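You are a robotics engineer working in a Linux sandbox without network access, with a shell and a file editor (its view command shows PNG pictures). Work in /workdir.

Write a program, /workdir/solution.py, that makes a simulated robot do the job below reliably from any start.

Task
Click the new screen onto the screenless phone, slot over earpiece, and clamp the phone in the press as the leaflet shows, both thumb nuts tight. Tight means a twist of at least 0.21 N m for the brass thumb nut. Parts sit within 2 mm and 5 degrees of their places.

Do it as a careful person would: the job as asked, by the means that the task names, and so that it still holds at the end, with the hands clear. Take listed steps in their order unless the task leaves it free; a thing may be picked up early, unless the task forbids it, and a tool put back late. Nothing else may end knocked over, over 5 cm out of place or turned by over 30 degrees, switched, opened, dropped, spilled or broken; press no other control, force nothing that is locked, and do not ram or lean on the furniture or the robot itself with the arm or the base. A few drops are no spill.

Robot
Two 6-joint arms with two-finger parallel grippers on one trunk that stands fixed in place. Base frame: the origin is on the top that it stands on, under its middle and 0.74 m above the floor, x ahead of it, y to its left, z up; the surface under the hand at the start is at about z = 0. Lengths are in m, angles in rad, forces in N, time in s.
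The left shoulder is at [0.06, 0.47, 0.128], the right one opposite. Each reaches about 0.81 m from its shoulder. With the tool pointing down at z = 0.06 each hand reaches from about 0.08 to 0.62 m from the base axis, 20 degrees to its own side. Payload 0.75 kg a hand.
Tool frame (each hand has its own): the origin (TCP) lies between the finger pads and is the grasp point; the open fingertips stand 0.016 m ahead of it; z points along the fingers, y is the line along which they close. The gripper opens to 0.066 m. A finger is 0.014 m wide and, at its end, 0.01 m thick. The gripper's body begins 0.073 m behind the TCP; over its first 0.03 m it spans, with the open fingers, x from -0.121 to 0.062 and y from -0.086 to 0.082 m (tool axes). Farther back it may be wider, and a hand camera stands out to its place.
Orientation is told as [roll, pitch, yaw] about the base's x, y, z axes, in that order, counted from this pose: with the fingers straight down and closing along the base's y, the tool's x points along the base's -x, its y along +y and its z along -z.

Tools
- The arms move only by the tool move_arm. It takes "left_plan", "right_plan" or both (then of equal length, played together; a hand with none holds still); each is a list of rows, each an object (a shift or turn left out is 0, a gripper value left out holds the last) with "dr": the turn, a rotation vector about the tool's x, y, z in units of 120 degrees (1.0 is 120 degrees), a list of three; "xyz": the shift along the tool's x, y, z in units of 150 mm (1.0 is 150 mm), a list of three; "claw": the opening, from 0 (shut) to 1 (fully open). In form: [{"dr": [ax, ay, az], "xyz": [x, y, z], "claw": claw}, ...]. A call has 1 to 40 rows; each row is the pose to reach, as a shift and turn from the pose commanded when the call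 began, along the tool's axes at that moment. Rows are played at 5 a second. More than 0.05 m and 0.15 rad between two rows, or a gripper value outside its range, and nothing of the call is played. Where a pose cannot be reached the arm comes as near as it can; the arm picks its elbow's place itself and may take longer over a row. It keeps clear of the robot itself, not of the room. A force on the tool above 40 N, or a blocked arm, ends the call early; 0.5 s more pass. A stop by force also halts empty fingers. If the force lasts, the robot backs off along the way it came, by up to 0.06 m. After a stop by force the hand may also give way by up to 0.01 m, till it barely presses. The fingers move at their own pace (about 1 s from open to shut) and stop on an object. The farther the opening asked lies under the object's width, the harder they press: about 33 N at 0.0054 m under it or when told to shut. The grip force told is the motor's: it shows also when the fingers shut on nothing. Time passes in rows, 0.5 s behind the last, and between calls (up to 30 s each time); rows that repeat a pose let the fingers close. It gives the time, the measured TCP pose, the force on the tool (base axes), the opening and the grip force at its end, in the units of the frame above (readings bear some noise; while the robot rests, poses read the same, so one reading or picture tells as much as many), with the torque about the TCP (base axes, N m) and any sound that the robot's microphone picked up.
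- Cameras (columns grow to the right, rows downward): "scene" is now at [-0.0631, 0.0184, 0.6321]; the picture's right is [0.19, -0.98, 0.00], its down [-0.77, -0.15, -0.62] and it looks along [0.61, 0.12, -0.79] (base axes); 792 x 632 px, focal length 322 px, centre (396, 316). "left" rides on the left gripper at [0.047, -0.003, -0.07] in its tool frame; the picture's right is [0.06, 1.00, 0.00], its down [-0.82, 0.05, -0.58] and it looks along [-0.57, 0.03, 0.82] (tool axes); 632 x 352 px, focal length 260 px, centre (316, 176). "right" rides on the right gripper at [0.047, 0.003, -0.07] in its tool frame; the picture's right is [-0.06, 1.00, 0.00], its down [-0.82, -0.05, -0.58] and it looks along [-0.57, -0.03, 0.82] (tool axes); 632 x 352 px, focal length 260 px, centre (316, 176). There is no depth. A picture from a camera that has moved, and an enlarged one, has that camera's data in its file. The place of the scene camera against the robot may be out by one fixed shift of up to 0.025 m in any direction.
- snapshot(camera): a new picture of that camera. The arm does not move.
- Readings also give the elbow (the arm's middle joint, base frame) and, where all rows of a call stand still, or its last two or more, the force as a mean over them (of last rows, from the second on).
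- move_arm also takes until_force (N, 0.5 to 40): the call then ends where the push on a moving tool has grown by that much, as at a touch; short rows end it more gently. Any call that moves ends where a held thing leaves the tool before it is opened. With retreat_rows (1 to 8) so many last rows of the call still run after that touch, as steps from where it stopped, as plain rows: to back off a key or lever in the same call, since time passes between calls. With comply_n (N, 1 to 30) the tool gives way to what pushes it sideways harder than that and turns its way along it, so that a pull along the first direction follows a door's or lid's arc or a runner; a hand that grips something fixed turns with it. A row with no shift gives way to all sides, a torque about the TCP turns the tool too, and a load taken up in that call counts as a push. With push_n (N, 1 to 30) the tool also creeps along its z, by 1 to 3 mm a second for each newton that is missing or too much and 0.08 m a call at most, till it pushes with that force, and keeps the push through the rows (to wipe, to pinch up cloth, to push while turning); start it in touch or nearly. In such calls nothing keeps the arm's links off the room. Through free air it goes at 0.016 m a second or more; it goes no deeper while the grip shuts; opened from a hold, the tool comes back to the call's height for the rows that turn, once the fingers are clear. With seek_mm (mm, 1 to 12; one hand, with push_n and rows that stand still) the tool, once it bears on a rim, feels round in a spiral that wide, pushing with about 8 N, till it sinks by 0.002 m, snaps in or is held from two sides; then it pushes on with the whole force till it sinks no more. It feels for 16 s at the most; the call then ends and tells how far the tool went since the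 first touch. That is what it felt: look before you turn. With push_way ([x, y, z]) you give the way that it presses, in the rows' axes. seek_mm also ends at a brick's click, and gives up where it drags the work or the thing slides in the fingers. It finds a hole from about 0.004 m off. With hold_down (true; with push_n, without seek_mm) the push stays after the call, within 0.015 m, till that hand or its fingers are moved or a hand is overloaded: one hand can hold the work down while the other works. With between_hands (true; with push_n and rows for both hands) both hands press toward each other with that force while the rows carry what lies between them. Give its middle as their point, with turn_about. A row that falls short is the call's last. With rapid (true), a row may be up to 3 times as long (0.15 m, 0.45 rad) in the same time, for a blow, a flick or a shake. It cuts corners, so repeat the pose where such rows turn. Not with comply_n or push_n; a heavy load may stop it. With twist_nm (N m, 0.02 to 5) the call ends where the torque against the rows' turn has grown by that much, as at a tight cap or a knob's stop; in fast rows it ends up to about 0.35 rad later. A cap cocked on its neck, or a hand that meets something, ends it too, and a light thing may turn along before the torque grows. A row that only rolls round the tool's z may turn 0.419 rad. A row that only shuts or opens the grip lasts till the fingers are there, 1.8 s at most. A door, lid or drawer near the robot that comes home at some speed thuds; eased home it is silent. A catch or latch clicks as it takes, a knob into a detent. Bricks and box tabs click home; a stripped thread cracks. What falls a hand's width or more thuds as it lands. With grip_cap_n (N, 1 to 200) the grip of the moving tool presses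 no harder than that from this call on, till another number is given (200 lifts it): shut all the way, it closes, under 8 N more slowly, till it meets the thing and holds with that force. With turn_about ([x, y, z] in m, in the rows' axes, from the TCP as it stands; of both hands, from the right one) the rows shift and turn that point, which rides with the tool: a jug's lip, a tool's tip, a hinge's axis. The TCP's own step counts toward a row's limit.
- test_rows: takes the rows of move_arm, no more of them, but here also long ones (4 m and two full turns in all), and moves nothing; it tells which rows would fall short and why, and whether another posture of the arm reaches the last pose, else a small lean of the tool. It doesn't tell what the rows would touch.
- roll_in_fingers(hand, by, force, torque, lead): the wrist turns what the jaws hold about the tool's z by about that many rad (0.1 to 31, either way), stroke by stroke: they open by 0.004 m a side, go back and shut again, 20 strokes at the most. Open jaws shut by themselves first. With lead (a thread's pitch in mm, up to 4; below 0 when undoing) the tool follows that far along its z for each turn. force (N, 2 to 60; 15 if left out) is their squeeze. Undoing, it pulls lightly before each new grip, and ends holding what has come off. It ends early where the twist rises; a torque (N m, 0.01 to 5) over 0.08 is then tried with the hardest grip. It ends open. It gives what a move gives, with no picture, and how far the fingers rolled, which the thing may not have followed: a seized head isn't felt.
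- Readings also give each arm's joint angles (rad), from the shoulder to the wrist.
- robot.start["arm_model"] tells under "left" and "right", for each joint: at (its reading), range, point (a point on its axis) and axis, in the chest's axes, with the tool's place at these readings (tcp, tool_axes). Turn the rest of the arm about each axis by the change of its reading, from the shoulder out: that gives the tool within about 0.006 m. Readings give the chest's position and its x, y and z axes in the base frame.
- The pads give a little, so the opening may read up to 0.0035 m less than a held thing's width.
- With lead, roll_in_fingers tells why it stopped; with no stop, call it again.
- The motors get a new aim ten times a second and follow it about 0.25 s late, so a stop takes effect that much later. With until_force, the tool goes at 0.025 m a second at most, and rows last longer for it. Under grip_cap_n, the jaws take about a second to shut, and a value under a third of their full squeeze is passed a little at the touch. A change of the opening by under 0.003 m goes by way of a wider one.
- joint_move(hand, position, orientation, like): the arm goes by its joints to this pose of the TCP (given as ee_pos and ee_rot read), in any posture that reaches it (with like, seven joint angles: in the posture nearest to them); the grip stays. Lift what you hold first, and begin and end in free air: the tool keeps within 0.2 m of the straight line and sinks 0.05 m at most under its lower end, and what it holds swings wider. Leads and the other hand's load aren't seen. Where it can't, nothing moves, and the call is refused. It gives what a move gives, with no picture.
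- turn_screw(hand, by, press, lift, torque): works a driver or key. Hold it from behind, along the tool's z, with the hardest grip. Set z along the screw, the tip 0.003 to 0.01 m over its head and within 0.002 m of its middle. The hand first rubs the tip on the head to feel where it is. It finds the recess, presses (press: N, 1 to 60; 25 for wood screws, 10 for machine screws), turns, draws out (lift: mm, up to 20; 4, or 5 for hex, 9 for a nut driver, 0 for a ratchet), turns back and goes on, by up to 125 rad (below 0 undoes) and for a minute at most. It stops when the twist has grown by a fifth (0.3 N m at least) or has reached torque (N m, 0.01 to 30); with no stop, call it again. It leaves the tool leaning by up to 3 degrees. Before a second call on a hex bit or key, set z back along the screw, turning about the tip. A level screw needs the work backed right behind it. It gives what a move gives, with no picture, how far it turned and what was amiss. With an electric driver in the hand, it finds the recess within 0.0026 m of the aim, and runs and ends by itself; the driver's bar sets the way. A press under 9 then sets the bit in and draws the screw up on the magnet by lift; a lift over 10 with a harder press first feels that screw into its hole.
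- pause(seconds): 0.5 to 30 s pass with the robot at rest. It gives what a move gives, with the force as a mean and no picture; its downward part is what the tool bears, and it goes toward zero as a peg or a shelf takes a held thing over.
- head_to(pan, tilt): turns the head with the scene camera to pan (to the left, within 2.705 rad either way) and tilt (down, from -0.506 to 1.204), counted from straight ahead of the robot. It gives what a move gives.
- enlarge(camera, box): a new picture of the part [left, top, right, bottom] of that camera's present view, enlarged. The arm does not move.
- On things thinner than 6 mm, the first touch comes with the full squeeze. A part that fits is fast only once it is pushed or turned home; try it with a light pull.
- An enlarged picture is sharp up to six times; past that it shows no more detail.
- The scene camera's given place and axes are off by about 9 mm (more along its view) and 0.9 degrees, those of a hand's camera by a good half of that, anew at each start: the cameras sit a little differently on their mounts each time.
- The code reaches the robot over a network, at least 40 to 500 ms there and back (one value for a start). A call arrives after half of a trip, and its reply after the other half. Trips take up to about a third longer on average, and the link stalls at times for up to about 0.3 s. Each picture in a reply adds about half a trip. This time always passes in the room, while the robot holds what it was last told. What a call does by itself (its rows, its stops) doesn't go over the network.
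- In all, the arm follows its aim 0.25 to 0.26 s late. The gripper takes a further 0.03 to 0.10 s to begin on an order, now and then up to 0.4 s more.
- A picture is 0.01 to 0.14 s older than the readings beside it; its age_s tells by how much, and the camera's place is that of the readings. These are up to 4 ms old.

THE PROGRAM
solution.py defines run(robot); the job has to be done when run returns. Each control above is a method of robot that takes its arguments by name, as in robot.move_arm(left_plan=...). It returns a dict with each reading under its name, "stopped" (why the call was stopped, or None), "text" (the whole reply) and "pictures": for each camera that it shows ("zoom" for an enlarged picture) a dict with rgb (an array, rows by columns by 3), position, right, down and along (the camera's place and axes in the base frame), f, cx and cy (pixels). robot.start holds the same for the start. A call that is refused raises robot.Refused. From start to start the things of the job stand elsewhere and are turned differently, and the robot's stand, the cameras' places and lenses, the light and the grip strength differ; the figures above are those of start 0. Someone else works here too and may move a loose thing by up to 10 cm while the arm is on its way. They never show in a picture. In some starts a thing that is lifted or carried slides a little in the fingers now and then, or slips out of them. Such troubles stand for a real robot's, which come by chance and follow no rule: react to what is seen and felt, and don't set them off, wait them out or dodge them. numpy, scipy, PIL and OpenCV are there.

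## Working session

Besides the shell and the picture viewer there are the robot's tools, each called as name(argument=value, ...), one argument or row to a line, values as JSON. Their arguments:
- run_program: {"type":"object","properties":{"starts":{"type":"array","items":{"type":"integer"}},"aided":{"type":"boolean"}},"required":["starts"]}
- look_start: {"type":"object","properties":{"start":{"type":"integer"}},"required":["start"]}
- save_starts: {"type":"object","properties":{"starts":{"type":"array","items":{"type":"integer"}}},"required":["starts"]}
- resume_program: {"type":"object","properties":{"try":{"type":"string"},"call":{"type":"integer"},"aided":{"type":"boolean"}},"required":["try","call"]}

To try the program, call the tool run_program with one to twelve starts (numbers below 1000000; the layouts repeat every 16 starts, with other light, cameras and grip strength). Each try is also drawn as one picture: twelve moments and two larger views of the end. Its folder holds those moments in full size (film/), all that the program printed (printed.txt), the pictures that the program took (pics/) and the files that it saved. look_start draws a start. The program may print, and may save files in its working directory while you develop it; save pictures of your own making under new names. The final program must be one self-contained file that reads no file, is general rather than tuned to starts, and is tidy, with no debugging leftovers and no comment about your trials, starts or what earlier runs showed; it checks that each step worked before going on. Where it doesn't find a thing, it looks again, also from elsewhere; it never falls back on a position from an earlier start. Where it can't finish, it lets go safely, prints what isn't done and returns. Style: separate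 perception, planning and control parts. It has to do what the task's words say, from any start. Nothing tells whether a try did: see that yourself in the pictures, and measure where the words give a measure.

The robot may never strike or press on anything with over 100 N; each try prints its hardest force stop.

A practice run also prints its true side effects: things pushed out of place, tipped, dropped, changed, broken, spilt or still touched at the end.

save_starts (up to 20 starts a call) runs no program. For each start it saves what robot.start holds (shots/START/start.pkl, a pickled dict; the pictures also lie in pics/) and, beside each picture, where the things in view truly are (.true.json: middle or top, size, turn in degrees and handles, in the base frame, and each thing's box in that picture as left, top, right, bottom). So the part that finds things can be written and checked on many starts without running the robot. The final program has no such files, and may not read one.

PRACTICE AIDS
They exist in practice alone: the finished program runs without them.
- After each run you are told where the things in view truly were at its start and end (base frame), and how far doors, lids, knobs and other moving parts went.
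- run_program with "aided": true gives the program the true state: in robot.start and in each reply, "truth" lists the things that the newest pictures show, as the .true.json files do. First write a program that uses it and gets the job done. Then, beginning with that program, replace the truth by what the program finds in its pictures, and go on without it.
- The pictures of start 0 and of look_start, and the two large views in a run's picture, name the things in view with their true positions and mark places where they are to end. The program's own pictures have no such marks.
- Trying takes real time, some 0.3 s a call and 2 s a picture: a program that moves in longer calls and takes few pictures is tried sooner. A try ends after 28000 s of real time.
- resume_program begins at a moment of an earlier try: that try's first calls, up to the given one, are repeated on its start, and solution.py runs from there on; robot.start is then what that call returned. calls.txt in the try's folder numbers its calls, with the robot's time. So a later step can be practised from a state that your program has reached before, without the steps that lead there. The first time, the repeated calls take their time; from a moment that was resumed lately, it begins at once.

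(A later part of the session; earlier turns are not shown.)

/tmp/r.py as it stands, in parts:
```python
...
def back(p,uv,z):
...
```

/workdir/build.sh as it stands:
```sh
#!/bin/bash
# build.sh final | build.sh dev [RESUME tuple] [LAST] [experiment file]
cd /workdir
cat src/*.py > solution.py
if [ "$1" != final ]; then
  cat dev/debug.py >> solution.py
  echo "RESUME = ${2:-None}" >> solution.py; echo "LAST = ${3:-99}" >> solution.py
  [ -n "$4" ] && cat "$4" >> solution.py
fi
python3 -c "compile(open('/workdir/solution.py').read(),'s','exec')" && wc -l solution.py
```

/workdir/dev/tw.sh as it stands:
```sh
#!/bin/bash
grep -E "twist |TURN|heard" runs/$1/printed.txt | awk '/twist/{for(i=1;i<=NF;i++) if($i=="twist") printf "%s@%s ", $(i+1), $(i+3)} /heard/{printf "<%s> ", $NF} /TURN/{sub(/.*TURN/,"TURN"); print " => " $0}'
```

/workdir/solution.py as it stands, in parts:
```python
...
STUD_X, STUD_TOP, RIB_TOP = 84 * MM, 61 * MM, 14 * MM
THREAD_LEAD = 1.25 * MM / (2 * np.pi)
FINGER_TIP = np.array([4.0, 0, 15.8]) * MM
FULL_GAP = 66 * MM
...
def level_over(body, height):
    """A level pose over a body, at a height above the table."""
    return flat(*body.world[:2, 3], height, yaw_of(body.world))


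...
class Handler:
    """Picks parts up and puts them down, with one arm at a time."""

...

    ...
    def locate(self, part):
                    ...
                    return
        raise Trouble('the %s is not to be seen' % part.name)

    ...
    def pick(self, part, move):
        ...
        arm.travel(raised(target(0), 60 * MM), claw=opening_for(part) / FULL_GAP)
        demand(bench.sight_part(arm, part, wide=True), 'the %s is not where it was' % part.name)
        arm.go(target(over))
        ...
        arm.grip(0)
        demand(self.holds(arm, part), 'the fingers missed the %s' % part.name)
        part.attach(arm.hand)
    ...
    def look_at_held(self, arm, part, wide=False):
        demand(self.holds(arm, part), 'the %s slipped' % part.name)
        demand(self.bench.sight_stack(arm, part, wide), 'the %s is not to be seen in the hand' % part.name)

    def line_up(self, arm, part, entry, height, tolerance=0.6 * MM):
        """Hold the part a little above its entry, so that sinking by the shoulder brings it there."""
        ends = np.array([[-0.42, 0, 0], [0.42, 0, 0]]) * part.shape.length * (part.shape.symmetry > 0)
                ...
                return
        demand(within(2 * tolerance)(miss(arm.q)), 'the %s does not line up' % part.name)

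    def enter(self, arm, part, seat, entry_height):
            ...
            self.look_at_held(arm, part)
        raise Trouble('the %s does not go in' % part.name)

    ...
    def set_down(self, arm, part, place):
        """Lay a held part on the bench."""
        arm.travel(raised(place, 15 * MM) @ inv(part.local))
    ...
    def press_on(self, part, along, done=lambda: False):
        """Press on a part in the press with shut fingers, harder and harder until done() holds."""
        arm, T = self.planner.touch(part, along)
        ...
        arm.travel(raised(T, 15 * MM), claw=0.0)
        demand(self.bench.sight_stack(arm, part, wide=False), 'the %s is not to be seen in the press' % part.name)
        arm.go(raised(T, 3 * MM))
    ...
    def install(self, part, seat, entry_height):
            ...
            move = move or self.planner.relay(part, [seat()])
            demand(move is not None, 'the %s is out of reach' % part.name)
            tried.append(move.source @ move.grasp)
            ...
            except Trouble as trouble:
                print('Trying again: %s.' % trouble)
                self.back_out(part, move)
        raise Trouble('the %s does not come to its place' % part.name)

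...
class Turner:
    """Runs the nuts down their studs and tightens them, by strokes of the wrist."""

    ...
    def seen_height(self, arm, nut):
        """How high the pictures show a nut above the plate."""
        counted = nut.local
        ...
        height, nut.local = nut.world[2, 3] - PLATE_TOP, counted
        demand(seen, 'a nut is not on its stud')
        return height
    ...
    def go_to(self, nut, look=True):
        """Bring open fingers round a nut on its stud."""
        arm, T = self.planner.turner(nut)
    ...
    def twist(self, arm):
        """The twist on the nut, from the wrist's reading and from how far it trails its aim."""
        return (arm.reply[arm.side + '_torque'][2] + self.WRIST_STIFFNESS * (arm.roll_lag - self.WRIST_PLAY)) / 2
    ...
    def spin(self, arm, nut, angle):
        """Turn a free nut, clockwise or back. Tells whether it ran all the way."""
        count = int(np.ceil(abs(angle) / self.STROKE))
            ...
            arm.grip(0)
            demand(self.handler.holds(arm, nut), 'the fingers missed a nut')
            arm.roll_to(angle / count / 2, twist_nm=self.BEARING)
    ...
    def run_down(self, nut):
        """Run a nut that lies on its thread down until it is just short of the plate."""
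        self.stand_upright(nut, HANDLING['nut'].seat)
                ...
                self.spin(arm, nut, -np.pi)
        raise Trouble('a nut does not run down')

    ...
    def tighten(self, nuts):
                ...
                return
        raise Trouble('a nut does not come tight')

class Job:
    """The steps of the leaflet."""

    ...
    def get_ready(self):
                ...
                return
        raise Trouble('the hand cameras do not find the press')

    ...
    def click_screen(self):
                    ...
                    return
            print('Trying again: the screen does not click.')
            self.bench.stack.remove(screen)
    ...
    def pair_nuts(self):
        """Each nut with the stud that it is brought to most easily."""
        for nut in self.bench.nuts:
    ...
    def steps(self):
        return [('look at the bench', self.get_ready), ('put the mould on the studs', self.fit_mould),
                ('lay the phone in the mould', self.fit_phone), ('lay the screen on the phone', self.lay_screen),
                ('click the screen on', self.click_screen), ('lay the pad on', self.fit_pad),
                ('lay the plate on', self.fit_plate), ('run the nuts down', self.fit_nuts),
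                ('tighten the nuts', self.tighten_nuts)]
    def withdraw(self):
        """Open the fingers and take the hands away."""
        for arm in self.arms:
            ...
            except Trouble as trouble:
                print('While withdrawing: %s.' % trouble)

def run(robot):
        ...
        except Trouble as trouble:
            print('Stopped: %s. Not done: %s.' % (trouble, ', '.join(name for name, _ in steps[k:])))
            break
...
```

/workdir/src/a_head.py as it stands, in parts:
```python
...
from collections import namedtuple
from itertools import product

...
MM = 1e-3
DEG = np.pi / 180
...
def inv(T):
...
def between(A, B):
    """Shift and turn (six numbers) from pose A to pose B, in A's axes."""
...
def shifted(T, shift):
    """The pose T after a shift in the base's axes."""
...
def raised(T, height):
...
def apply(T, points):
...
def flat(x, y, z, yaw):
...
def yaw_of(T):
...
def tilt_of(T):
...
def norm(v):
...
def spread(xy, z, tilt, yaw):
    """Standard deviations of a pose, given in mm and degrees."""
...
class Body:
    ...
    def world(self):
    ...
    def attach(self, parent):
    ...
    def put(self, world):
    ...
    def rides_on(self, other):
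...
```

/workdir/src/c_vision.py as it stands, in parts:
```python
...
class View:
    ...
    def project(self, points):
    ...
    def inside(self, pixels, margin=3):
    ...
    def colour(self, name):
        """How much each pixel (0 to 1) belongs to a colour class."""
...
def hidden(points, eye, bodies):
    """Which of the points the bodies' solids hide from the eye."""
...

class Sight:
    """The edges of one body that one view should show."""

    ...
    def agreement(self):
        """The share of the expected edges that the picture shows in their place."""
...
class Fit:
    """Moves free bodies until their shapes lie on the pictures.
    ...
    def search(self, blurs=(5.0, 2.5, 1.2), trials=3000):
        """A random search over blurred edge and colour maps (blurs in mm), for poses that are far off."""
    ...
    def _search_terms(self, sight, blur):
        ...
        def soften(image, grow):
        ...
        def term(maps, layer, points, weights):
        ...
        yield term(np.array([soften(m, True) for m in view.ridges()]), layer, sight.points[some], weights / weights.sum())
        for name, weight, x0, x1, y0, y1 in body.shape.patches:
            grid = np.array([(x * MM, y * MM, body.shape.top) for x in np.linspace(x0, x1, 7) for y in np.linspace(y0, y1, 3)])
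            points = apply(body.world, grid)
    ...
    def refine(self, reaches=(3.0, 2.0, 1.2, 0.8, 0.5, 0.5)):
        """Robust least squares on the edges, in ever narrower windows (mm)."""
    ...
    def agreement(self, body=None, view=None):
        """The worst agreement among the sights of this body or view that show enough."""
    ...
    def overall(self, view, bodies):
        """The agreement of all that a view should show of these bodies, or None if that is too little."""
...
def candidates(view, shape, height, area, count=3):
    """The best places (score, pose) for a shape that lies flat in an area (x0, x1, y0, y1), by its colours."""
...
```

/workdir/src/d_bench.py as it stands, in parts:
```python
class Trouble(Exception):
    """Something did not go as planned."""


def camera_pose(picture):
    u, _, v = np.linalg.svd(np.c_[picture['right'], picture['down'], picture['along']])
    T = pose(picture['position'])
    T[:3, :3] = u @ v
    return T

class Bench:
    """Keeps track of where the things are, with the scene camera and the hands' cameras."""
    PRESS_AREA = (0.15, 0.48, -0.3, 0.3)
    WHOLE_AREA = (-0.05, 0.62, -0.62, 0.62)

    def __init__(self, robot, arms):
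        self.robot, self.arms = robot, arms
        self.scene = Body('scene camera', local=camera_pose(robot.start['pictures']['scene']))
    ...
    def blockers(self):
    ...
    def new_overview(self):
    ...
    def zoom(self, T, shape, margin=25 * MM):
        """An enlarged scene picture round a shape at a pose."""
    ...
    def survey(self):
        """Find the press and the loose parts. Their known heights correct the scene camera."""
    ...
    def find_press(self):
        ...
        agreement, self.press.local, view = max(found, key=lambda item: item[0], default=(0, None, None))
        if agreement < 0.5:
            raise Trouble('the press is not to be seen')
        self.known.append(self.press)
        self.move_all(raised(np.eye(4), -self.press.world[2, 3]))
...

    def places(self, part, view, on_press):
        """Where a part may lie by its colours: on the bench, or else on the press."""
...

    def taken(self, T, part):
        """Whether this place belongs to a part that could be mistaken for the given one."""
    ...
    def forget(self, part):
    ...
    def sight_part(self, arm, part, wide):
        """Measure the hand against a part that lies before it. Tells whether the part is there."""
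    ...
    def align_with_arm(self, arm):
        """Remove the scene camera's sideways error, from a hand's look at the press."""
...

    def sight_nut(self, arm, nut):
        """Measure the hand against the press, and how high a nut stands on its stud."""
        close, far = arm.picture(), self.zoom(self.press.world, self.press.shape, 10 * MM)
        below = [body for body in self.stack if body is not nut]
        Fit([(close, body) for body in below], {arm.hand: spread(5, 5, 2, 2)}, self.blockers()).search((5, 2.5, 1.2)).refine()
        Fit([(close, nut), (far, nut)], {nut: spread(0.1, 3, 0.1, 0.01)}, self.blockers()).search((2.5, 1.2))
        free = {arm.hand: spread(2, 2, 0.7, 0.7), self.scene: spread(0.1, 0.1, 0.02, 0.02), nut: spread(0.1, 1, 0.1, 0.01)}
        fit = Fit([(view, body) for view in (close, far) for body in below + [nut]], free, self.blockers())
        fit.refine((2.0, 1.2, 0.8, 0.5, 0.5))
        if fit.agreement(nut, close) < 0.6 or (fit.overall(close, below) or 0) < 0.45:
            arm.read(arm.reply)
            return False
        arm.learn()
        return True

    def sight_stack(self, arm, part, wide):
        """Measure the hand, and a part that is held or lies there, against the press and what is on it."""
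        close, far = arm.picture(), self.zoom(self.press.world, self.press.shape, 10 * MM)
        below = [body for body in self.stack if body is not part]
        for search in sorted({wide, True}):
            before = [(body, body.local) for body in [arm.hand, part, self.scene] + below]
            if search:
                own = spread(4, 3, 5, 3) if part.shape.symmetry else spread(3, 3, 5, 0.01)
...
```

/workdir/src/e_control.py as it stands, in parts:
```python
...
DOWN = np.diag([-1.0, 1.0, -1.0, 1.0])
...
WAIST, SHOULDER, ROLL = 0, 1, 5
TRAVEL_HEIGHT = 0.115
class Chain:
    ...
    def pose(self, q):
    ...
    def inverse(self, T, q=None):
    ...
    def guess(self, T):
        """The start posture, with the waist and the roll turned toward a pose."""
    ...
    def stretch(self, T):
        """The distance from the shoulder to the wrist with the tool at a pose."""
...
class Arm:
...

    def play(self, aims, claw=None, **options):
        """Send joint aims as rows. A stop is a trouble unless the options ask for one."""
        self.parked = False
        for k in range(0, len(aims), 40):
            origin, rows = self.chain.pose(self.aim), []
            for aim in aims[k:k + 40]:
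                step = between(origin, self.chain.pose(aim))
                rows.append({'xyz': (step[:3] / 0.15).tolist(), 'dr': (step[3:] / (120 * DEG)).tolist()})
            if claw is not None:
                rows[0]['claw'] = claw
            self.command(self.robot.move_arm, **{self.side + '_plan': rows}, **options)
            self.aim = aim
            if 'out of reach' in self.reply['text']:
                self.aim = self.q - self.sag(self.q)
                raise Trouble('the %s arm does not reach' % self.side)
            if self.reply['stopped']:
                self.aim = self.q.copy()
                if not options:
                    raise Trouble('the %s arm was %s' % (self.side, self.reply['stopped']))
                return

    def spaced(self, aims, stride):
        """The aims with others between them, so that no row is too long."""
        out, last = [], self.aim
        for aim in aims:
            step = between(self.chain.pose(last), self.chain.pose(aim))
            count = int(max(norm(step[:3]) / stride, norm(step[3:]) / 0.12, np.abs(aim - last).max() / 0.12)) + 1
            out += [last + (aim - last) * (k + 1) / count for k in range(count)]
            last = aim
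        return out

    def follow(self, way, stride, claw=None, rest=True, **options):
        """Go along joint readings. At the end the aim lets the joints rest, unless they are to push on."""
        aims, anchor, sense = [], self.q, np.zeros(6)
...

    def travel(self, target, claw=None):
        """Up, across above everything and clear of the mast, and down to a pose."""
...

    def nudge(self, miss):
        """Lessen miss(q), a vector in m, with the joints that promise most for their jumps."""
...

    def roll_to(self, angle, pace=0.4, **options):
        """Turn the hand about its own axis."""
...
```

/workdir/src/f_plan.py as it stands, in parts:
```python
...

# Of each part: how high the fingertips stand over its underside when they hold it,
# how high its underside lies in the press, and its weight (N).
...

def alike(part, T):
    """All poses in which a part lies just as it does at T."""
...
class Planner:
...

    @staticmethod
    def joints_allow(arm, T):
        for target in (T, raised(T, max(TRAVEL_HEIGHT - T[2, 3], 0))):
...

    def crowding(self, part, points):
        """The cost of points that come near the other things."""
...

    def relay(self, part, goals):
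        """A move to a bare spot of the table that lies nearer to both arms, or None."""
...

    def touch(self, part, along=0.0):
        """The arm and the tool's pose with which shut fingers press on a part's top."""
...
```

```bash
cd /workdir && dev/tw.sh 029_start2 | cut -c1-420 | head -24; echo; dev/tw.sh 029_start1 | cut -c1-420 | head -24; sed -n '/=== step 8/,$p' runs/029_start2/printed.txt | cut -c1-180 | sed -n 1,24p
```

```text
<snap']> 0.04@-0.183 0.04@-0.010 0.04@0.160 0.05@0.326  => TURN 0 (0.68,) 0.05 z 47.92
0.03@-0.176 0.00@-0.004 0.05@0.160 0.00@0.332  => TURN 1 (0.68,) 0.05 z 47.92
0.06@-0.180 0.04@-0.012 0.02@0.161 0.04@0.331  => TURN 0 (0.68,) 0.06 z 47.79
0.05@-0.177 0.05@-0.009 0.06@0.157 0.09@0.325  => TURN 1 (0.68,) 0.09 z 47.78
0.05@-0.178 0.03@-0.007 0.07@0.158 0.06@0.329  => TURN 0 (0.68,) 0.07 z 47.65
0.04@-0.180 0.03@-0.008 0.03@0.162 0.05@0.329  => TURN 1 (0.68,) 0.05 z 47.65
0.08@-0.182 0.08@-0.018 0.08@0.157 0.09@0.327  => TURN 0 (0.68,) 0.09 z 47.52
0.08@-0.185 0.19@-0.026 0.14@0.150 0.08@0.329  => TURN 1 (0.68,) 0.19 z 47.52
0.13@-0.191 0.27@-0.036 0.29@-0.014 0.30@0.010 0.31@0.032 0.35@0.053 0.33@0.081 0.34@0.107 0.39@0.127  => TURN 0 (0.68,) 0.39 z 47.43
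0.12@-0.191 0.35@-0.046 0.31@-0.016 0.36@-0.000 0.32@0.034 0.33@0.055 0.31@0.084 0.32@0.107 0.37@0.128  => TURN 1 (0.68,) 0.37 z 47.42
0.03@0.016  => TURN 0 (0.05,) 0.03 z 47.42
0.13@0.001  => TURN 1 (0.05,) 0.13 z 47.42
0.31@-0.211 0.32@-0.189 0.34@-0.164 0.39@-0.145  => TURN 0 (0.68,) 0.39 z 47.38
0.29@-0.212 0.31@-0.190 0.26@-0.156 0.28@-0.132 0.25@-0.105 0.25@-0.078 0.26@-0.057 0.18@-0.020 0.19@0.006 0.18@0.028 0.14@0.057 0.14@0.085 0.05@0.118 0.06@0.143 0.17@0.161 0.20@0.177 0.24@0.197 0.29@0.214 0.36@0.233 0.34@0.261 0.35@0.286 0.39@0.305  => TURN 1 (0.68,) 0.39 z 47.29
0.29@-0.015 0.26@0.015 0.25@0.039 0.25@0.066 0.23@0.093 0.19@0.120 0.19@0.147 0.17@0.172 0.15@0.201 0.14@0.226 0.07@0.261 0.13@0.279 0.21@0.297 0.23@0.318 0.29@0.333 0.33@0.355 0.39@0.373  => TURN 0 (0.05,) 0.39 z 47.30
0.23@-0.009 0.25@0.014 0.19@0.048 0.21@0.071 0.18@0.097 0.21@0.120 0.14@0.153 0.16@0.174 0.15@0.200 0.08@0.231 0.15@0.251 0.23@0.266 0.26@0.287 0.30@0.309 0.35@0.326 0.37@0.350  => TURN 1 (0.05,) 0.37 z 47.22

<one']> <one']> <snap']> 0.02@-0.183 0.04@-0.012 0.04@0.160 0.01@0.332  => TURN 0 (0.68,) 0.04 z 47.92
0.04@-0.181 0.04@-0.010 0.04@0.162 0.04@0.331  => TURN 1 (0.68,) 0.04 z 47.92
0.02@-0.177 0.04@-0.009 0.02@0.165 0.04@0.331  => TURN 0 (0.68,) 0.04 z 47.79
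0.07@-0.185 0.05@-0.012 0.08@0.155 0.05@0.331  => TURN 1 (0.68,) 0.08 z 47.78
0.09@-0.186 0.05@-0.014 0.09@0.155 0.10@0.325  => TURN 0 (0.68,) 0.10 z 47.65
0.10@-0.187 0.08@-0.011 0.09@0.158 0.14@0.320  => TURN 1 (0.68,) 0.14 z 47.65
0.17@-0.194 0.21@-0.030 0.20@-0.002 0.20@0.018 0.23@0.045 0.21@0.071 0.22@0.092 0.20@0.122 0.24@0.140 0.21@0.171 0.23@0.193 0.21@0.219 0.23@0.243 0.24@0.268 0.23@0.291 0.26@0.314 0.26@0.337 0.25@0.366 0.25@0.390 0.23@0.418 0.27@0.442 0.28@0.463 0.27@0.492 0.30@0.512 0.28@0.538 0.25@0.566 0.33@0.583 0.26@0.614 0.24@0.645 0.24@0.669 0.18@0.698 0.16@0.727 0.13@0.754 0.16@0.777 0.26@0.788 0.30@0.809  => TURN 0 (0.68,) 0.
0.30@-0.212 0.28@-0.185 0.28@-0.157 0.26@-0.130 0.28@-0.107 0.31@-0.088 0.30@-0.062 0.30@-0.038 0.33@-0.013 0.32@0.009 0.33@0.036 0.33@0.060 0.33@0.087 0.35@0.108 0.34@0.139 0.38@0.156  => TURN 1 (0.68,) 0.38 z 47.55
0.34@-0.020 0.33@0.008 0.35@0.029 0.35@0.059 0.33@0.078 0.33@0.107 0.36@0.128 0.37@0.154  => TURN 0 (0.05,) 0.37 z 47.39
0.17@-0.001  => TURN 1 (0.05,) 0.17 z 47.55
0.35@-0.893 0.37@-0.874  => TURN 1 (2.04,) 0.37 z 47.52
0.32@-0.014 0.34@0.004 0.36@0.029  => TURN 0 (0.05,) 0.36 z 47.38
0.20@-0.004  => TURN 1 (0.05,) 0.20 z 47.51
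0.28@-0.888 0.33@-0.869 0.32@-0.843 0.36@-0.818 0.37@-0.800  => TURN 1 (2.04,) 0.37 z 47.47
0.30@-0.018 0.36@0.001  => TURN 0 (0.05,) 0.36 z 47.37
0.30@-0.010 0.32@0.007 0.34@0.029 0.24@0.070 0.26@0.090 0.21@0.121 0.21@0.144 0.13@0.180 0.05@0.212 0.21@0.220 0.21@0.245 0.26@0.265 0.37@0.273  => TURN 1 (0.05,) 0.37 z 47.41
[383 1517s] === step 8 tighten the nuts
[384 1522s]     r travel 15 rows; at (267.4 -2.7 89.3 | 0.0 0.0 66.1) lag [-1.5 -1.6  4.5  0.4 -2.  -2.4] F [-1.4, 0.4, -0.7] Tz -0.03 gap 39.6
[385 1525s]     r go 6 rows; at (267.7 -2.6 68.5 | 0.0 0.3 65.9) lag [-1.8  3.4 -1.1  0.1  2.4  0.8] F [0.7, 0.6, -0.7] Tz 0.0 gap 39.6
[386 1526s]     r nudge 3 rows; at (267.1 -2.2 69.3 | 0.2 0.1 65.8) lag [-0.1  1.   0.8 -0.1 -0.9  0.9] F [0.7, -0.3, 0.3] Tz 0.0 gap 39.6
[387 1527s]     r roll_to/turn_on 1 rows; at (266.8 -2.5 69.8 | 0.5 0.1 88.4) lag [-1.3  1.7 -1.   1.6  3.   2.1] F [0.6, 3.7, 0.1] Tz 0.03 gap 39.6
[388 1529s]     r grip/turn_on 1 rows; at (266.7 -2.5 69.8 | 0.5 0.1 88.5) lag [-1.1  1.6 -0.8  1.6  3.   0.3] F [0.4, 1.0, 0.2] Tz 0.0 gap 28.8
[389 1530s]     r roll_to/turn_on 1 rows; at (266.6 -2.5 69.6 | 0.5 0.2 79.4) lag [ -1.5   1.5  -0.7   3.6   3.3 -13.4] F [1.9, 1.5, -0.5] Tz 0.03 gap 28.8
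[389 1530s]       twist 0.04 wound -0.183 lag 0.013 Tz 0.03
[390 1533s]     r roll_to/turn_on 1 rows; at (266.6 -2.6 69.4 | 0.5 0.2 69.5) lag [ -1.3   0.6   0.9   4.    1.8 -10.2] F [-0.5, -0.3, 0.6] Tz 0.05 gap 28.8
[390 1533s]       twist 0.04 wound -0.010 lag 0.010 Tz 0.05
[391 1535s]     r roll_to/turn_on 1 rows; at (266.5 -2.7 69.3 | 0.4 0.4 59.8) lag [ -0.4   0.1   2.2   3.4   0.9 -10. ] F [0.1, 2.3, 0.8] Tz 0.05 gap 28.8
[391 1535s]       twist 0.04 wound 0.160 lag 0.010 Tz 0.05
[392 1538s]     r roll_to/turn_on 1 rows; at (266.4 -2.7 69.3 | 0.5 0.5 50.3) lag [ -0.6   0.2   2.    5.1   1.2 -14.5] F [-0.6, 0.5, -0.7] Tz 0.04 gap 28.8
[392 1538s]       twist 0.05 wound 0.326 lag 0.014 Tz 0.04
[393 1540s]     r roll_to/release 1 rows; at (266.4 -2.7 69.3 | 0.5 0.5 50.3) lag [-0.6  0.2  2.   5.1  1.2 -0.5] F [-1.4, -0.3, 0.6] Tz -0.02 gap 28.8
[394 1541s]     r grip/release 1 rows; at (267.1 -3.0 69.4 | 0.5 0.5 50.3) lag [-2.1  0.3  1.6  5.1  1.6 -2. ] F [-0.6, 0.1, -1.6] Tz 0.03 gap 36.8
[394 1541s] TURN 0 (0.68,) 0.05 z 47.92
[395 1545s]     r travel 16 rows; at (267.3 -169.2 88.5 | -0.0 0.2 55.6) lag [-0.8  6.1 -3.2 -0.7 -0.1 -2.5] F [1.7, 1.4, -1.6] Tz 0.03 gap 39.8
[396 1548s]     r go 6 rows; at (266.1 -170.5 69.3 | -0.1 0.0 55.7) lag [-0.1 -1.4  4.1 -1.5 -1.9 -2.9] F [-1.2, -0.4, -1.2] Tz 0.01 gap 39.8
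[397 1549s]     r nudge 3 rows; at (266.7 -169.3 69.5 | 0.1 -0.3 55.7) lag [-0.8  0.5 -1.5  3.1  0.2 -2.4] F [1.2, 2.2, 0.0] Tz 0.0 gap 39.8
[398 1550s]     r roll_to/turn_on 1 rows; at (267.4 -170.1 69.4 | 0.7 -0.4 77.0) lag [-0.9 -1.2  0.8  0.3 -2.2  3.8] F [-1.0, 0.7, -0.4] Tz 0.03 gap 39.8
[399 1557s]     r grip/turn_on 1 rows; at (267.0 -169.8 69.3 | 0.8 -0.4 77.2) lag [-0.5 -0.5  0.3  2.3 -1.6 -0.8] F [0.8, 2.7, 1.1] Tz 0.01 gap 28.9
[400 1559s]     r roll_to/turn_on 1 rows; at (266.8 -169.8 69.3 | 0.5 -0.4 67.9) lag [ 0.2  0.  -0.5  1.2 -0.1 -6.2] F [0.1, 1.6, 0.3] Tz 0.07 gap 28.9
[400 1559s]       twist 0.03 wound -0.176 lag 0.006 Tz 0.07
```

```bash
cd /workdir && grep -h -A2 " nut nut " runs/029_start[123]/printed.txt | grep -E "in press|c\.nut" | cut -c1-170 | head -40; grep -h "in press" runs/029_start[123]/printed.txt | awk '{z=$0; sub(/.*in press \(/,"",z); split(z,a," "); if (a[3]>26.5 && a[3]<30 ) print}' | cut -c1-150 | head -24
```

```text
[310 1252s]        c.press:0.87/84 c.mould:0.37/18 c.pad:0.85/13 c.plate:0.94/58 c.nut:0.92/78 f.press:0.97/140 f.mould:0.95/67 f.phone:0.14/22 f.screen:0.90/21 f.pad:0.8
[310 1252s]        nut in press (-84.1 0.1 55.7 | -0.1 -0.0 -0.0) moved (-0.12 0.02 0.62 | 0.02 -0.05 -0.00)
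[364 1419s]        c.press:0.84/52 c.mould:0.77/23 c.pad:1.00/12 c.plate:0.95/53 c.nut:0.96/78 f.press:0.98/137 f.mould:0.95/67 f.phone:0.09/22 f.screen:0.90/21 f.pad:0.8
[364 1419s]        nut in press (-84.0 -0.0 48.0 | -0.1 0.0 -0.0) moved (-0.03 -0.12 0.11 | 0.00 -0.01 -0.00)
[393 1544s]        c.press:0.88/75 c.mould:0.38/28 c.plate:0.95/57 c.nut:0.96/79 f.press:0.93/119 f.mould:0.92/67 f.phone:0.10/21 f.screen:0.56/24 f.pad:0.71/37 f.plate:0
[393 1544s]        nut in press (84.1 -0.1 55.8 | -0.1 0.1 0.0) moved (0.05 -0.20 0.81 | -0.01 0.06 0.00)
[461 1740s]        c.press:0.82/48 c.mould:0.45/29 c.plate:1.00/45 c.nut:0.96/78 f.press:0.93/116 f.mould:0.95/67 f.phone:0.10/21 f.screen:0.64/24 f.pad:0.70/37 f.plate:0
[461 1740s]        nut in press (84.1 -0.0 47.8 | -0.1 0.1 0.0) moved (0.09 -0.15 0.05 | -0.01 0.06 0.00)
[546 1973s]        c.press:0.81/80 c.mould:0.70/21 c.pad:0.89/13 c.plate:0.98/56 c.nut:0.97/79 f.press:0.97/117 f.mould:0.95/67 f.phone:0.05/21 f.screen:0.76/24 f.pad:0.8
[546 1973s]        nut in press (-84.0 0.2 48.2 | -0.1 0.0 -0.0) moved (-0.02 0.10 0.73 | 0.01 -0.05 -0.00)
[594 2102s]        c.press:0.76/77 c.mould:0.71/31 c.plate:0.97/53 c.nut:0.96/78 f.press:0.94/117 f.mould:0.95/67 f.phone:0.05/21 f.screen:0.79/24 f.pad:0.63/37 f.plate:0
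[594 2102s]        nut in press (84.1 0.1 48.1 | -0.2 0.1 0.0) moved (0.06 -0.05 0.84 | -0.03 0.02 0.00)
[220  984s]        c.press:0.75/32 c.plate:0.90/21 c.nut:0.98/78 f.press:0.97/128 f.mould:0.99/65 f.phone:0.00/19 f.screen:1.00/20 f.pad:0.97/56 f.plate:1.00/105 f.nut:0.
[220  984s]        nut in press (83.9 -0.1 55.5 | -0.1 0.1 0.0) moved (-0.20 -0.22 0.16 | 0.04 -0.01 0.00)
[286 1166s]        c.press:1.00/18 c.plate:0.44/16 c.nut:0.97/78 f.press:0.98/115 f.mould:0.98/65 f.phone:0.00/19 f.screen:1.00/20 f.pad:0.97/56 f.plate:1.00/97
[286 1166s]        nut in press (84.0 -0.2 47.7 | -0.1 0.1 0.0) moved (-0.08 -0.30 -0.45 | 0.05 -0.01 0.01)
[327 1339s]        c.press:0.93/73 c.mould:0.77/16 c.pad:0.96/12 c.plate:0.98/58 c.nut:0.93/78 f.press:0.96/114 f.mould:1.00/65 f.phone:0.00/19 f.screen:1.00/20 f.pad:0.9
[327 1339s]        nut in press (-84.0 -0.0 55.2 | -0.1 0.1 0.0) moved (-0.11 -0.19 -0.32 | 0.05 -0.01 0.00)
[383 1517s]        c.press:0.83/66 c.mould:1.00/11 c.pad:0.87/16 c.plate:0.98/49 c.nut:0.98/78 f.press:0.97/111 f.mould:1.00/65 f.phone:0.00/19 f.screen:1.00/20 f.pad:0.9
[383 1517s]        nut in press (-84.0 0.1 48.0 | -0.2 0.1 -0.0) moved (-0.07 -0.02 -0.34 | -0.05 -0.01 -0.00)
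[460 1727s]        c.press:0.94/35 c.plate:0.96/23 c.nut:0.98/78 f.press:0.91/102 f.mould:0.96/65 f.phone:0.00/19 f.screen:1.00/20 f.pad:0.99/56 f.plate:1.00/85 f.nut:0.9
[460 1727s]        nut in press (83.9 -0.1 47.5 | -0.1 0.1 0.0) moved (-0.13 -0.27 -0.14 | 0.05 0.03 0.00)
[473 1765s]        c.press:0.93/69 c.mould:1.00/17 c.pad:0.84/13 c.plate:0.97/55 c.nut:0.94/78 f.press:0.91/113 f.mould:0.96/65 f.phone:0.00/19 f.screen:0.95/20 f.pad:0.9
[473 1765s]        nut in press (-83.9 0.0 47.4 | -0.2 0.1 -0.0) moved (-0.00 -0.09 -0.47 | -0.04 0.02 -0.00)
[199  828s]        c.press:0.97/69 c.mould:0.22/17 c.phone:0.00/8 c.screen:0.00/8 c.pad:0.12/18 c.plate:0.77/52 c.nut:0.35/79 f.press:0.86/135 f.mould:0.96/69 f.phone:0.0
[199  828s]        nut in press (84.2 0.3 55.0 | -0.1 0.0 0.0) moved (0.15 0.15 -0.44 | 0.04 -0.00 0.00)
[ 75  350s]        part moved (0.01 -0.01 -0.01 | -0.04 -0.02 0.03) in press (-0.1 -0.0 28.3 | 0.4 -0.2 180.0) in hand (-5.1 -0.1 -18.5 | -0.2 -15.1 -
[ 81  375s]        part moved (-0.02 -0.01 -0.02 | 0.03 -0.00 0.01) in press (-0.2 -1.1 29.1 | 0.3 0.0 179.6) in hand (-5.1 -0.1 -18.5 | -0.3 -14.7 -1
[102  433s]        part moved (-0.05 -0.00 -0.02 | 0.04 -0.01 -0.00) in press (-2.2 0.3 27.9 | -0.1 -0.5 179.7) in hand (-5.1 -0.1 -18.5 | -0.3 -14.8 
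[105  440s]        part moved (0.02 -0.01 0.00 | 0.00 0.00 0.01) in press (-0.2 -0.2 28.8 | 0.0 0.1 179.9) in hand (-5.1 -0.1 -18.5 | -0.3 -14.8 -179.
[111  455s]        part moved (0.04 -0.05 -0.02 | 0.06 -0.06 0.10) in press (-1.8 0.3 28.1 | 0.2 -0.0 179.8) in hand (-5.1 -0.1 -18.5 | -0.3 -14.8 -17
[142  569s]        part moved (0.06 0.00 0.02 | -0.10 0.03 -0.01) in press (-0.0 0.2 29.9 | 0.3 0.0 179.6) in hand (-4.1 -0.1 -17.6 | -0.2 -4.9 -179.9
[148  590s]        part moved (0.14 0.00 0.09 | -0.06 0.03 0.00) in press (-0.0 0.5 29.5 | 0.2 -0.0 179.7) in hand (-4.2 -0.1 -17.6 | -0.3 -5.1 -179.9
[163  637s]        part moved (-0.06 -0.00 -0.05 | 0.04 -0.00 -0.01) in press (-0.4 -0.2 28.0 | 0.3 -0.3 179.8) in hand (-4.1 -0.1 -17.6 | -0.2 -5.1 -
[210  856s]        part moved (-0.65 0.25 -0.53 | 0.19 0.60 -0.02) in press (-0.9 0.4 28.7 | 0.2 0.1 179.9) in hand (-6.4 1.0 -48.6 | -0.1 -4.2 179.9)
[215  888s]        part moved (0.01 -0.02 -0.05 | -0.01 0.38 0.26) in press (-0.9 0.4 28.6 | 0.2 0.5 -179.8) in hand (-6.0 0.4 -34.1 | -2.5 4.9 -29.8)
[220  899s]        part moved (0.10 0.06 -1.08 | 0.09 0.15 0.12) in press (-1.0 0.4 27.6 | 0.3 0.7 -179.7) in hand (-8.6 0.8 -49.5 | -2.4 5.2 -29.8)
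[249 1004s]        part moved (-0.07 -0.16 -0.06 | -0.47 0.17 -0.13) in press (-0.6 0.2 29.2 | -0.3 -0.2 179.7) in hand (-4.2 -1.3 -54.8 | -0.9 -0.1 0
[ 53  315s]        part moved (0.05 0.01 0.02 | -0.18 0.05 -0.01) in press (1.3 -0.5 29.7 | 0.6 0.1 -179.6) in hand (-4.3 -0.1 -20.0 | -0.0 0.9 179.9)
[ 82  425s]        part moved (-0.52 -0.33 -0.71 | 0.32 1.13 0.02) in press (0.7 0.1 28.9 | 0.2 0.0 -179.3) in hand (-3.8 0.3 -50.7 | 0.6 2.1 180.0)
[ 85  434s]        part moved (0.01 0.10 -0.26 | 0.03 -0.02 -0.02) in press (0.7 -0.0 28.7 | 0.2 0.0 -179.4) in hand (-4.3 0.2 -32.1 | 0.1 0.0 179.7)
[ 90  446s]        part moved (-0.14 0.00 -1.12 | 0.01 -0.04 -0.06) in press (0.9 -0.0 27.5 | 0.2 -0.0 -179.4) in hand (-4.0 -0.3 -48.3 | -0.0 -0.1 17
[115  533s]        part moved (-0.03 -0.17 -0.64 | -0.75 0.22 -0.13) in press (-0.9 0.2 29.0 | -0.6 -0.1 179.7) in hand (-17.3 -0.7 -52.3 | -1.5 19.8 
[ 90  429s]        part moved (-0.20 0.50 -0.95 | 1.17 -0.60 0.00) in press (-0.5 0.4 28.8 | 0.7 0.1 179.9) in hand (-25.2 2.2 -48.1 | 2.1 29.9 0.6)
[ 93  438s]        part moved (0.03 -0.71 0.86 | -0.29 0.35 0.19) in press (-0.5 1.1 29.6 | 0.4 0.4 -179.9) in hand (-2.4 0.4 -32.6 | 0.2 0.1 -29.9)
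[101  454s]        part moved (-0.15 -0.41 -0.82 | 0.25 -0.18 -0.10) in press (-0.4 1.5 28.8 | 0.7 0.3 -180.0) in hand (-2.6 -0.0 -47.6 | 0.4 -0.1 -29
[152  622s]        part moved (0.05 0.05 -0.48 | 0.19 0.15 0.06) in press (0.1 -0.2 29.3 | 0.2 0.1 -179.7) in hand (-4.8 0.6 -53.4 | -0.0 -0.1 -0.0)
```

```bash
cd /workdir && cp -r src src_029 && python3 - <<'E'
import re
def sub(path, old, new):
    s = open(path).read()
    assert s.count(old) == 1, (path, old[:60], s.count(old))
    open(path, 'w').write(s.replace(old, new))
def cut(path, a, b, new):
    s = open(path).read()
    i = s.index(a); j = s.index(b, i) if b else len(s)
    open(path, 'w').write(s[:i] + new + s[j:])

# ---------------- vision
sub('src/c_vision.py', '''class Sight:
    """The edges of one body''', '''def patch_points(view, body, box, blockers):
    """The visible ones of 21 points on a colour patch (x0, x1, y0, y1) of a body."""
    grid = [(x * MM, y * MM, body.shape.top) for x in np.linspace(*box[:2], 7) for y in np.linspace(*box[2:], 3)]
    points = apply(body.world, grid)
    others = [other for other in blockers if other is not body]
    return points[view.inside(view.project(points)[0]) & ~hidden(points, view.camera.world[:3, 3], others)]


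def colour_share(view, body, blockers):
    """The share of a body's visible patches that have their colour."""
    shares, weights = [], []
    for name, weight, *box in body.shape.patches:
        u, v = view.project(patch_points(view, body, box, blockers))[0].round().astype(int).T
        if weight > 0 and len(u):
            shares.append(view.colour(name)[v, u].mean())
            weights.append(weight * len(u))
    return float(np.average(shares, weights=weights)) if shares else 0.0


class Sight:
    """The edges of one body''')
cut('src/c_vision.py', "        for name, weight, x0, x1, y0, y1 in body.shape.patches:\n            grid", "    @staticmethod\n    def _search_score", '''        for name, weight, *box in body.shape.patches:
            points = patch_points(view, body, box, self.blockers)
            if len(points):
                yield term(soften(view.colour(name), False)[None], 0, points, np.full(len(points), weight / 35))

''')

# ---------------- bench
sub('src/d_bench.py', "    WHOLE_AREA = (-0.05, 0.62, -0.62, 0.62)\n", """    WHOLE_AREA = (-0.05, 0.62, -0.62, 0.62)
    TILTS = np.array([(20, 0), (-20, 0), (38, 0), (-38, 0), (55, 0), (-55, 0), (0, 17), (0, -17)]) * DEG
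    SURE, LIKELY = 0.86, 0.7
""")
cut('src/d_bench.py', "    def places(self", "    def taken(self", '''    def places(self, part, view, area, fallen):
        """Where a part may lie by its colours: on the bench and, if it may have fallen, on the press."""
        yield from candidates(view, part.shape, 2 * MM if part in self.nuts else RIB_TOP - 4 * MM, area, 4)
        x, y = self.press.world[:2, 3]
        for height in (28 * MM, 48 * MM) if fallen else ():
            yield from candidates(view, part.shape, height, (x - 0.07, x + 0.07, y - 0.13, y + 0.13), 2)

    def guesses(self, part, close, area, fallen):
        """Views, poses and their spreads from which to fit a part: first lying flat, then leaning."""
        shape, seen = part.shape, []
        for _, T in self.places(part, close or self.overview, area, fallen):
            if not self.taken(T, part):
                seen.append((close or self.zoom(T, shape), T))
                for tilt in (2, 9):
                    yield *seen[-1], spread(8, 8, tilt, 5) if shape.symmetry else spread(5, 5, tilt / 2, 0.01)
        for (view, T), tilt in product(seen if fallen and shape.symmetry else (), self.TILTS):
            ray = (view.camera.world - T)[:3, 3]
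            rise = max(np.abs(np.sin(tilt)) @ (shape.width, shape.length) / 2 + 5 * MM - T[2, 3], 0)
            yield view, shifted(T @ pose(turn=(*tilt, 0)), ray * rise / ray[2]), spread(8, 8, 9, 7)

    def match(self, part, view, sigma):
        """Fit a part from where it is put. Gives how well its edges agree, or 0 if its colours do not."""
        fit = Fit([(view, part)], {part: sigma}, self.blockers()).search((6, 3, 1.5)).refine()
        shown = len(fit.sights[0].edges) > 0.35 * len(part.shape.edges)
        return fit.agreement() if shown and colour_share(view, part, self.blockers()) > 0.45 else 0.0

    def find(self, part, close=None, area=WHOLE_AREA, fallen=False):
        """Look for a loose part in the overview or in a hand's view. Gives the view that shows it, or None."""
        self.forget(part)
        best = (self.LIKELY, part.local, None)
        for view, part.local, sigma in self.guesses(part, close, area, fallen):
            best = max(best, (self.match(part, view, sigma), part.local, view), key=lambda item: item[0])
            if best[0] > self.SURE:
                break
        _, part.local, view = best
        if view is not None:
            self.known.append(part)
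        return view

''')
cut('src/d_bench.py', "    def sight_nut(self", "    def sight_stack(self", '''    def sight_nut(self, arm, nut):
        """Measure the hand against the press, and how high a nut stands on its stud."""
        close, far = arm.picture(), self.zoom(self.press.world, self.press.shape, 10 * MM)
        below = [body for body in self.stack if body is not nut]
        height = spread(0.1, 3, 0.1, 0.01)
        for guides in ([], below + [nut], below):
            before = [(body, body.local) for body in (arm.hand, nut, self.scene)]
            if guides:
                Fit([(far, nut)], {nut: height}, self.blockers()).search((2.5, 1.2))
                Fit([(close, body) for body in guides], {arm.hand: spread(5, 5, 2, 2)}, self.blockers()).search().refine()
                Fit([(close, nut), (far, nut)], {nut: height}, self.blockers()).search((2.5, 1.2))
            free = {arm.hand: spread(2, 2, 0.7, 0.7), self.scene: spread(0.1, 0.1, 0.02, 0.02), nut: height / 3}
            fit = Fit([(view, body) for view in (close, far) for body in below + [nut]], free, self.blockers())
            fit.refine((2.0, 1.2, 0.8, 0.5, 0.5))
            if fit.agreement(nut, close) > 0.75 and (fit.overall(close, below) or 0) > 0.55:
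                arm.learn()
                return True
            for body, local in before:
                body.local = local
        return False

''')

# ---------------- control
cut('src/e_control.py', "    def play(self", "    def spaced(self", '''    def play(self, aims, claw=None, **options):
        """Send joint aims as rows. Tells whether they ran to their end; a stop is a trouble unless the options ask for one."""
        self.parked = False
        for k in range(0, len(aims), 40):
            origin, rows = self.chain.pose(self.aim), []
            for aim in aims[k:k + 40]:
                step = between(origin, self.chain.pose(aim))
                rows.append({'xyz': (step[:3] / 0.15).tolist(), 'dr': (step[3:] / (120 * DEG)).tolist()})
            if claw is not None:
                rows[0]['claw'] = claw
            self.command(self.robot.move_arm, **{self.side + '_plan': rows}, **options)
            self.aim = aim
            stop = self.reply['stopped'] or ('out of reach' in self.reply['text'] and 'out of reach')
            if stop:
                self.rest()
                demand(options, 'the %s arm was %s' % (self.side, stop.split(';')[0]))
                return False
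        return True

    def move_by_joints(self, aim):
        """Set the aim outright. Rows only shift it."""
        T = self.chain.pose(aim)
        self.command(self.robot.joint_move, hand=self.side, position=T[:3, 3].tolist(),
                     orientation=Rotation.from_matrix((T @ DOWN)[:3, :3]).as_euler('xyz').tolist(),
                     like=list(self.reply[self.side + '_joint angles']))
        self.aim = aim

    def rest(self):
        """After a stop, whose place is not told: aim so that the arm stays where it is."""
        self.aim = self.q.copy()
        self.move_by_joints(self.q - self.sag(self.q))

''')
cut('src/e_control.py', "    def travel(self", "    def nudge(self", '''    def travel(self, target, claw=None, lack=lambda T: TRAVEL_HEIGHT - T[2, 3]):
        """Up, across and clear of the mast, and down to a pose. lack(pose) tells how much higher the way must lie."""
        def lifted(T):
            return raised(T, max(lack(T), 0))

        up = self.line(self.q, lifted(self.hand.world), 10 * MM)
        top = self.joints_for(lifted(target))
        across = [up[-1]]
        for goal in (self.clear_of_mast(up[-1]), self.clear_of_mast(top), top):
            across += list(np.linspace(across[-1], goal, int(np.abs(goal - across[-1]).max() / 0.02) + 2)[1:])
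        across = [self.joints_for(lifted(self.true_pose(q)), q) for q in self.thinned(across)]
        self.follow(self.thinned([self.q] + up) + across + self.line(top, target, 20 * MM), 45 * MM, claw)

    def thinned(self, way):
        """The way after its first posture, with as few rows as a calm pace allows."""
        out = [way[0]]
        for q, after in zip(way[1:], way[2:]):
            step = between(self.chain.pose(out[-1]), self.chain.pose(after))
            if norm(step[:3]) > 32 * MM or norm(step[3:]) > 0.115:
                out.append(q)
        return out[1:] + [way[-1]]

    def clear_of_mast(self, q):
        q = q.copy()
        while norm(self.chain.pose(q)[:2, 3]) < 0.21:
            q[WAIST] -= 0.02
        return q

    def park(self):
        """Go out of the way, to where the arm hides nothing."""
        if not self.parked:
            place = pose((0.3, self.chain.shoulder[1], 0.22)) @ DOWN
            if self.hand.world[2, 3] < 0.2:
                self.travel(place)
            self.move_by_joints(self.chain.inverse(place))
            self.parked = True

''')
cut('src/e_control.py', "    def roll_to(self", None, '''    def roll_to(self, angle, gap=None, **options):
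        """Turn the hand about its own axis, after opening to a gap if one is given. Tells whether it got there."""
        turn = np.eye(6)[ROLL] * (self.chain.clockwise * angle - self.aim[ROLL])
        aims = list(np.linspace(self.aim, self.aim + turn, int(norm(turn) / 0.4) + 2))
        return self.play(aims if gap else aims[1:], gap and gap / FULL_GAP, **options)

    def grip(self, gap):
        """Open to a gap, or shut with 0."""
        self.play([self.aim], claw=min(gap / FULL_GAP, 1.0))


''')
sub('src/d_bench.py', '''    """Something did not go as planned."""

''', '''    """Something did not go as planned."""


def demand(condition, complaint):
    if not condition:
        raise Trouble(complaint)

''')
sub('src/d_bench.py', '''        if agreement < 0.5:
            raise Trouble('the press is not to be seen')
''', '''        demand(agreement > 0.5, 'the press is not to be seen')
''')

# ---------------- planning
cut('src/f_plan.py', "# Of each part:", "def alike(", '''# Of each part in the press: how high its underside lies when it is seated and when it enters its guide,
# and how high the things under the fingertips stand. Then how far the fingertips should reach below its
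# underside for a firm hold, how closely it must be lined up, and its weight (N).
Handling = namedtuple('Handling', 'seat entry ledge depth play weight')
HANDLING = {name: Handling(*np.array(sizes) * MM, weight) for name, sizes, weight in [
    ('mould', (14.0, 61.0, 14.0, 3.0, 1.0), 1.0), ('phone', (22.0, 26.0, 14.0, 4.5, 0.85), 0.8),
    ('screen', (28.5, 29.5, 28.7, 6.5, 0.6), 0.2), ('pad', (29.5, 61.0, 29.5, 3.5, 1.0), 1.1),
    ('plate', (37.5, 61.0, 37.5, 2.5, 1.0), 3.0), ('nut', (55.3, 61.0, 47.5, -2.0, 0.9), 0.7)]}
PLATE_TOP = 47.5 * MM
LONGEST_STRETCH = 0.59
TIP_CORNERS = FINGER_TIP + np.array([[-4.8, 0, 0], [4.8, 0, 0]]) * MM


def opening_for(part):
    return min(part.shape.width + 14 * MM, FULL_GAP)


def tool_over(yaw, lean, height, centre=FINGER_TIP):
    """The tool's pose with a point of it over the origin, and with the fingertips at a height."""
    turn = flat(0, 0, 0, yaw) @ DOWN @ pose(turn=(0, lean, 0))
    return shifted(turn, (*-apply(turn, centre)[:2], height - apply(turn, TIP_CORNERS)[:, 2].min()))


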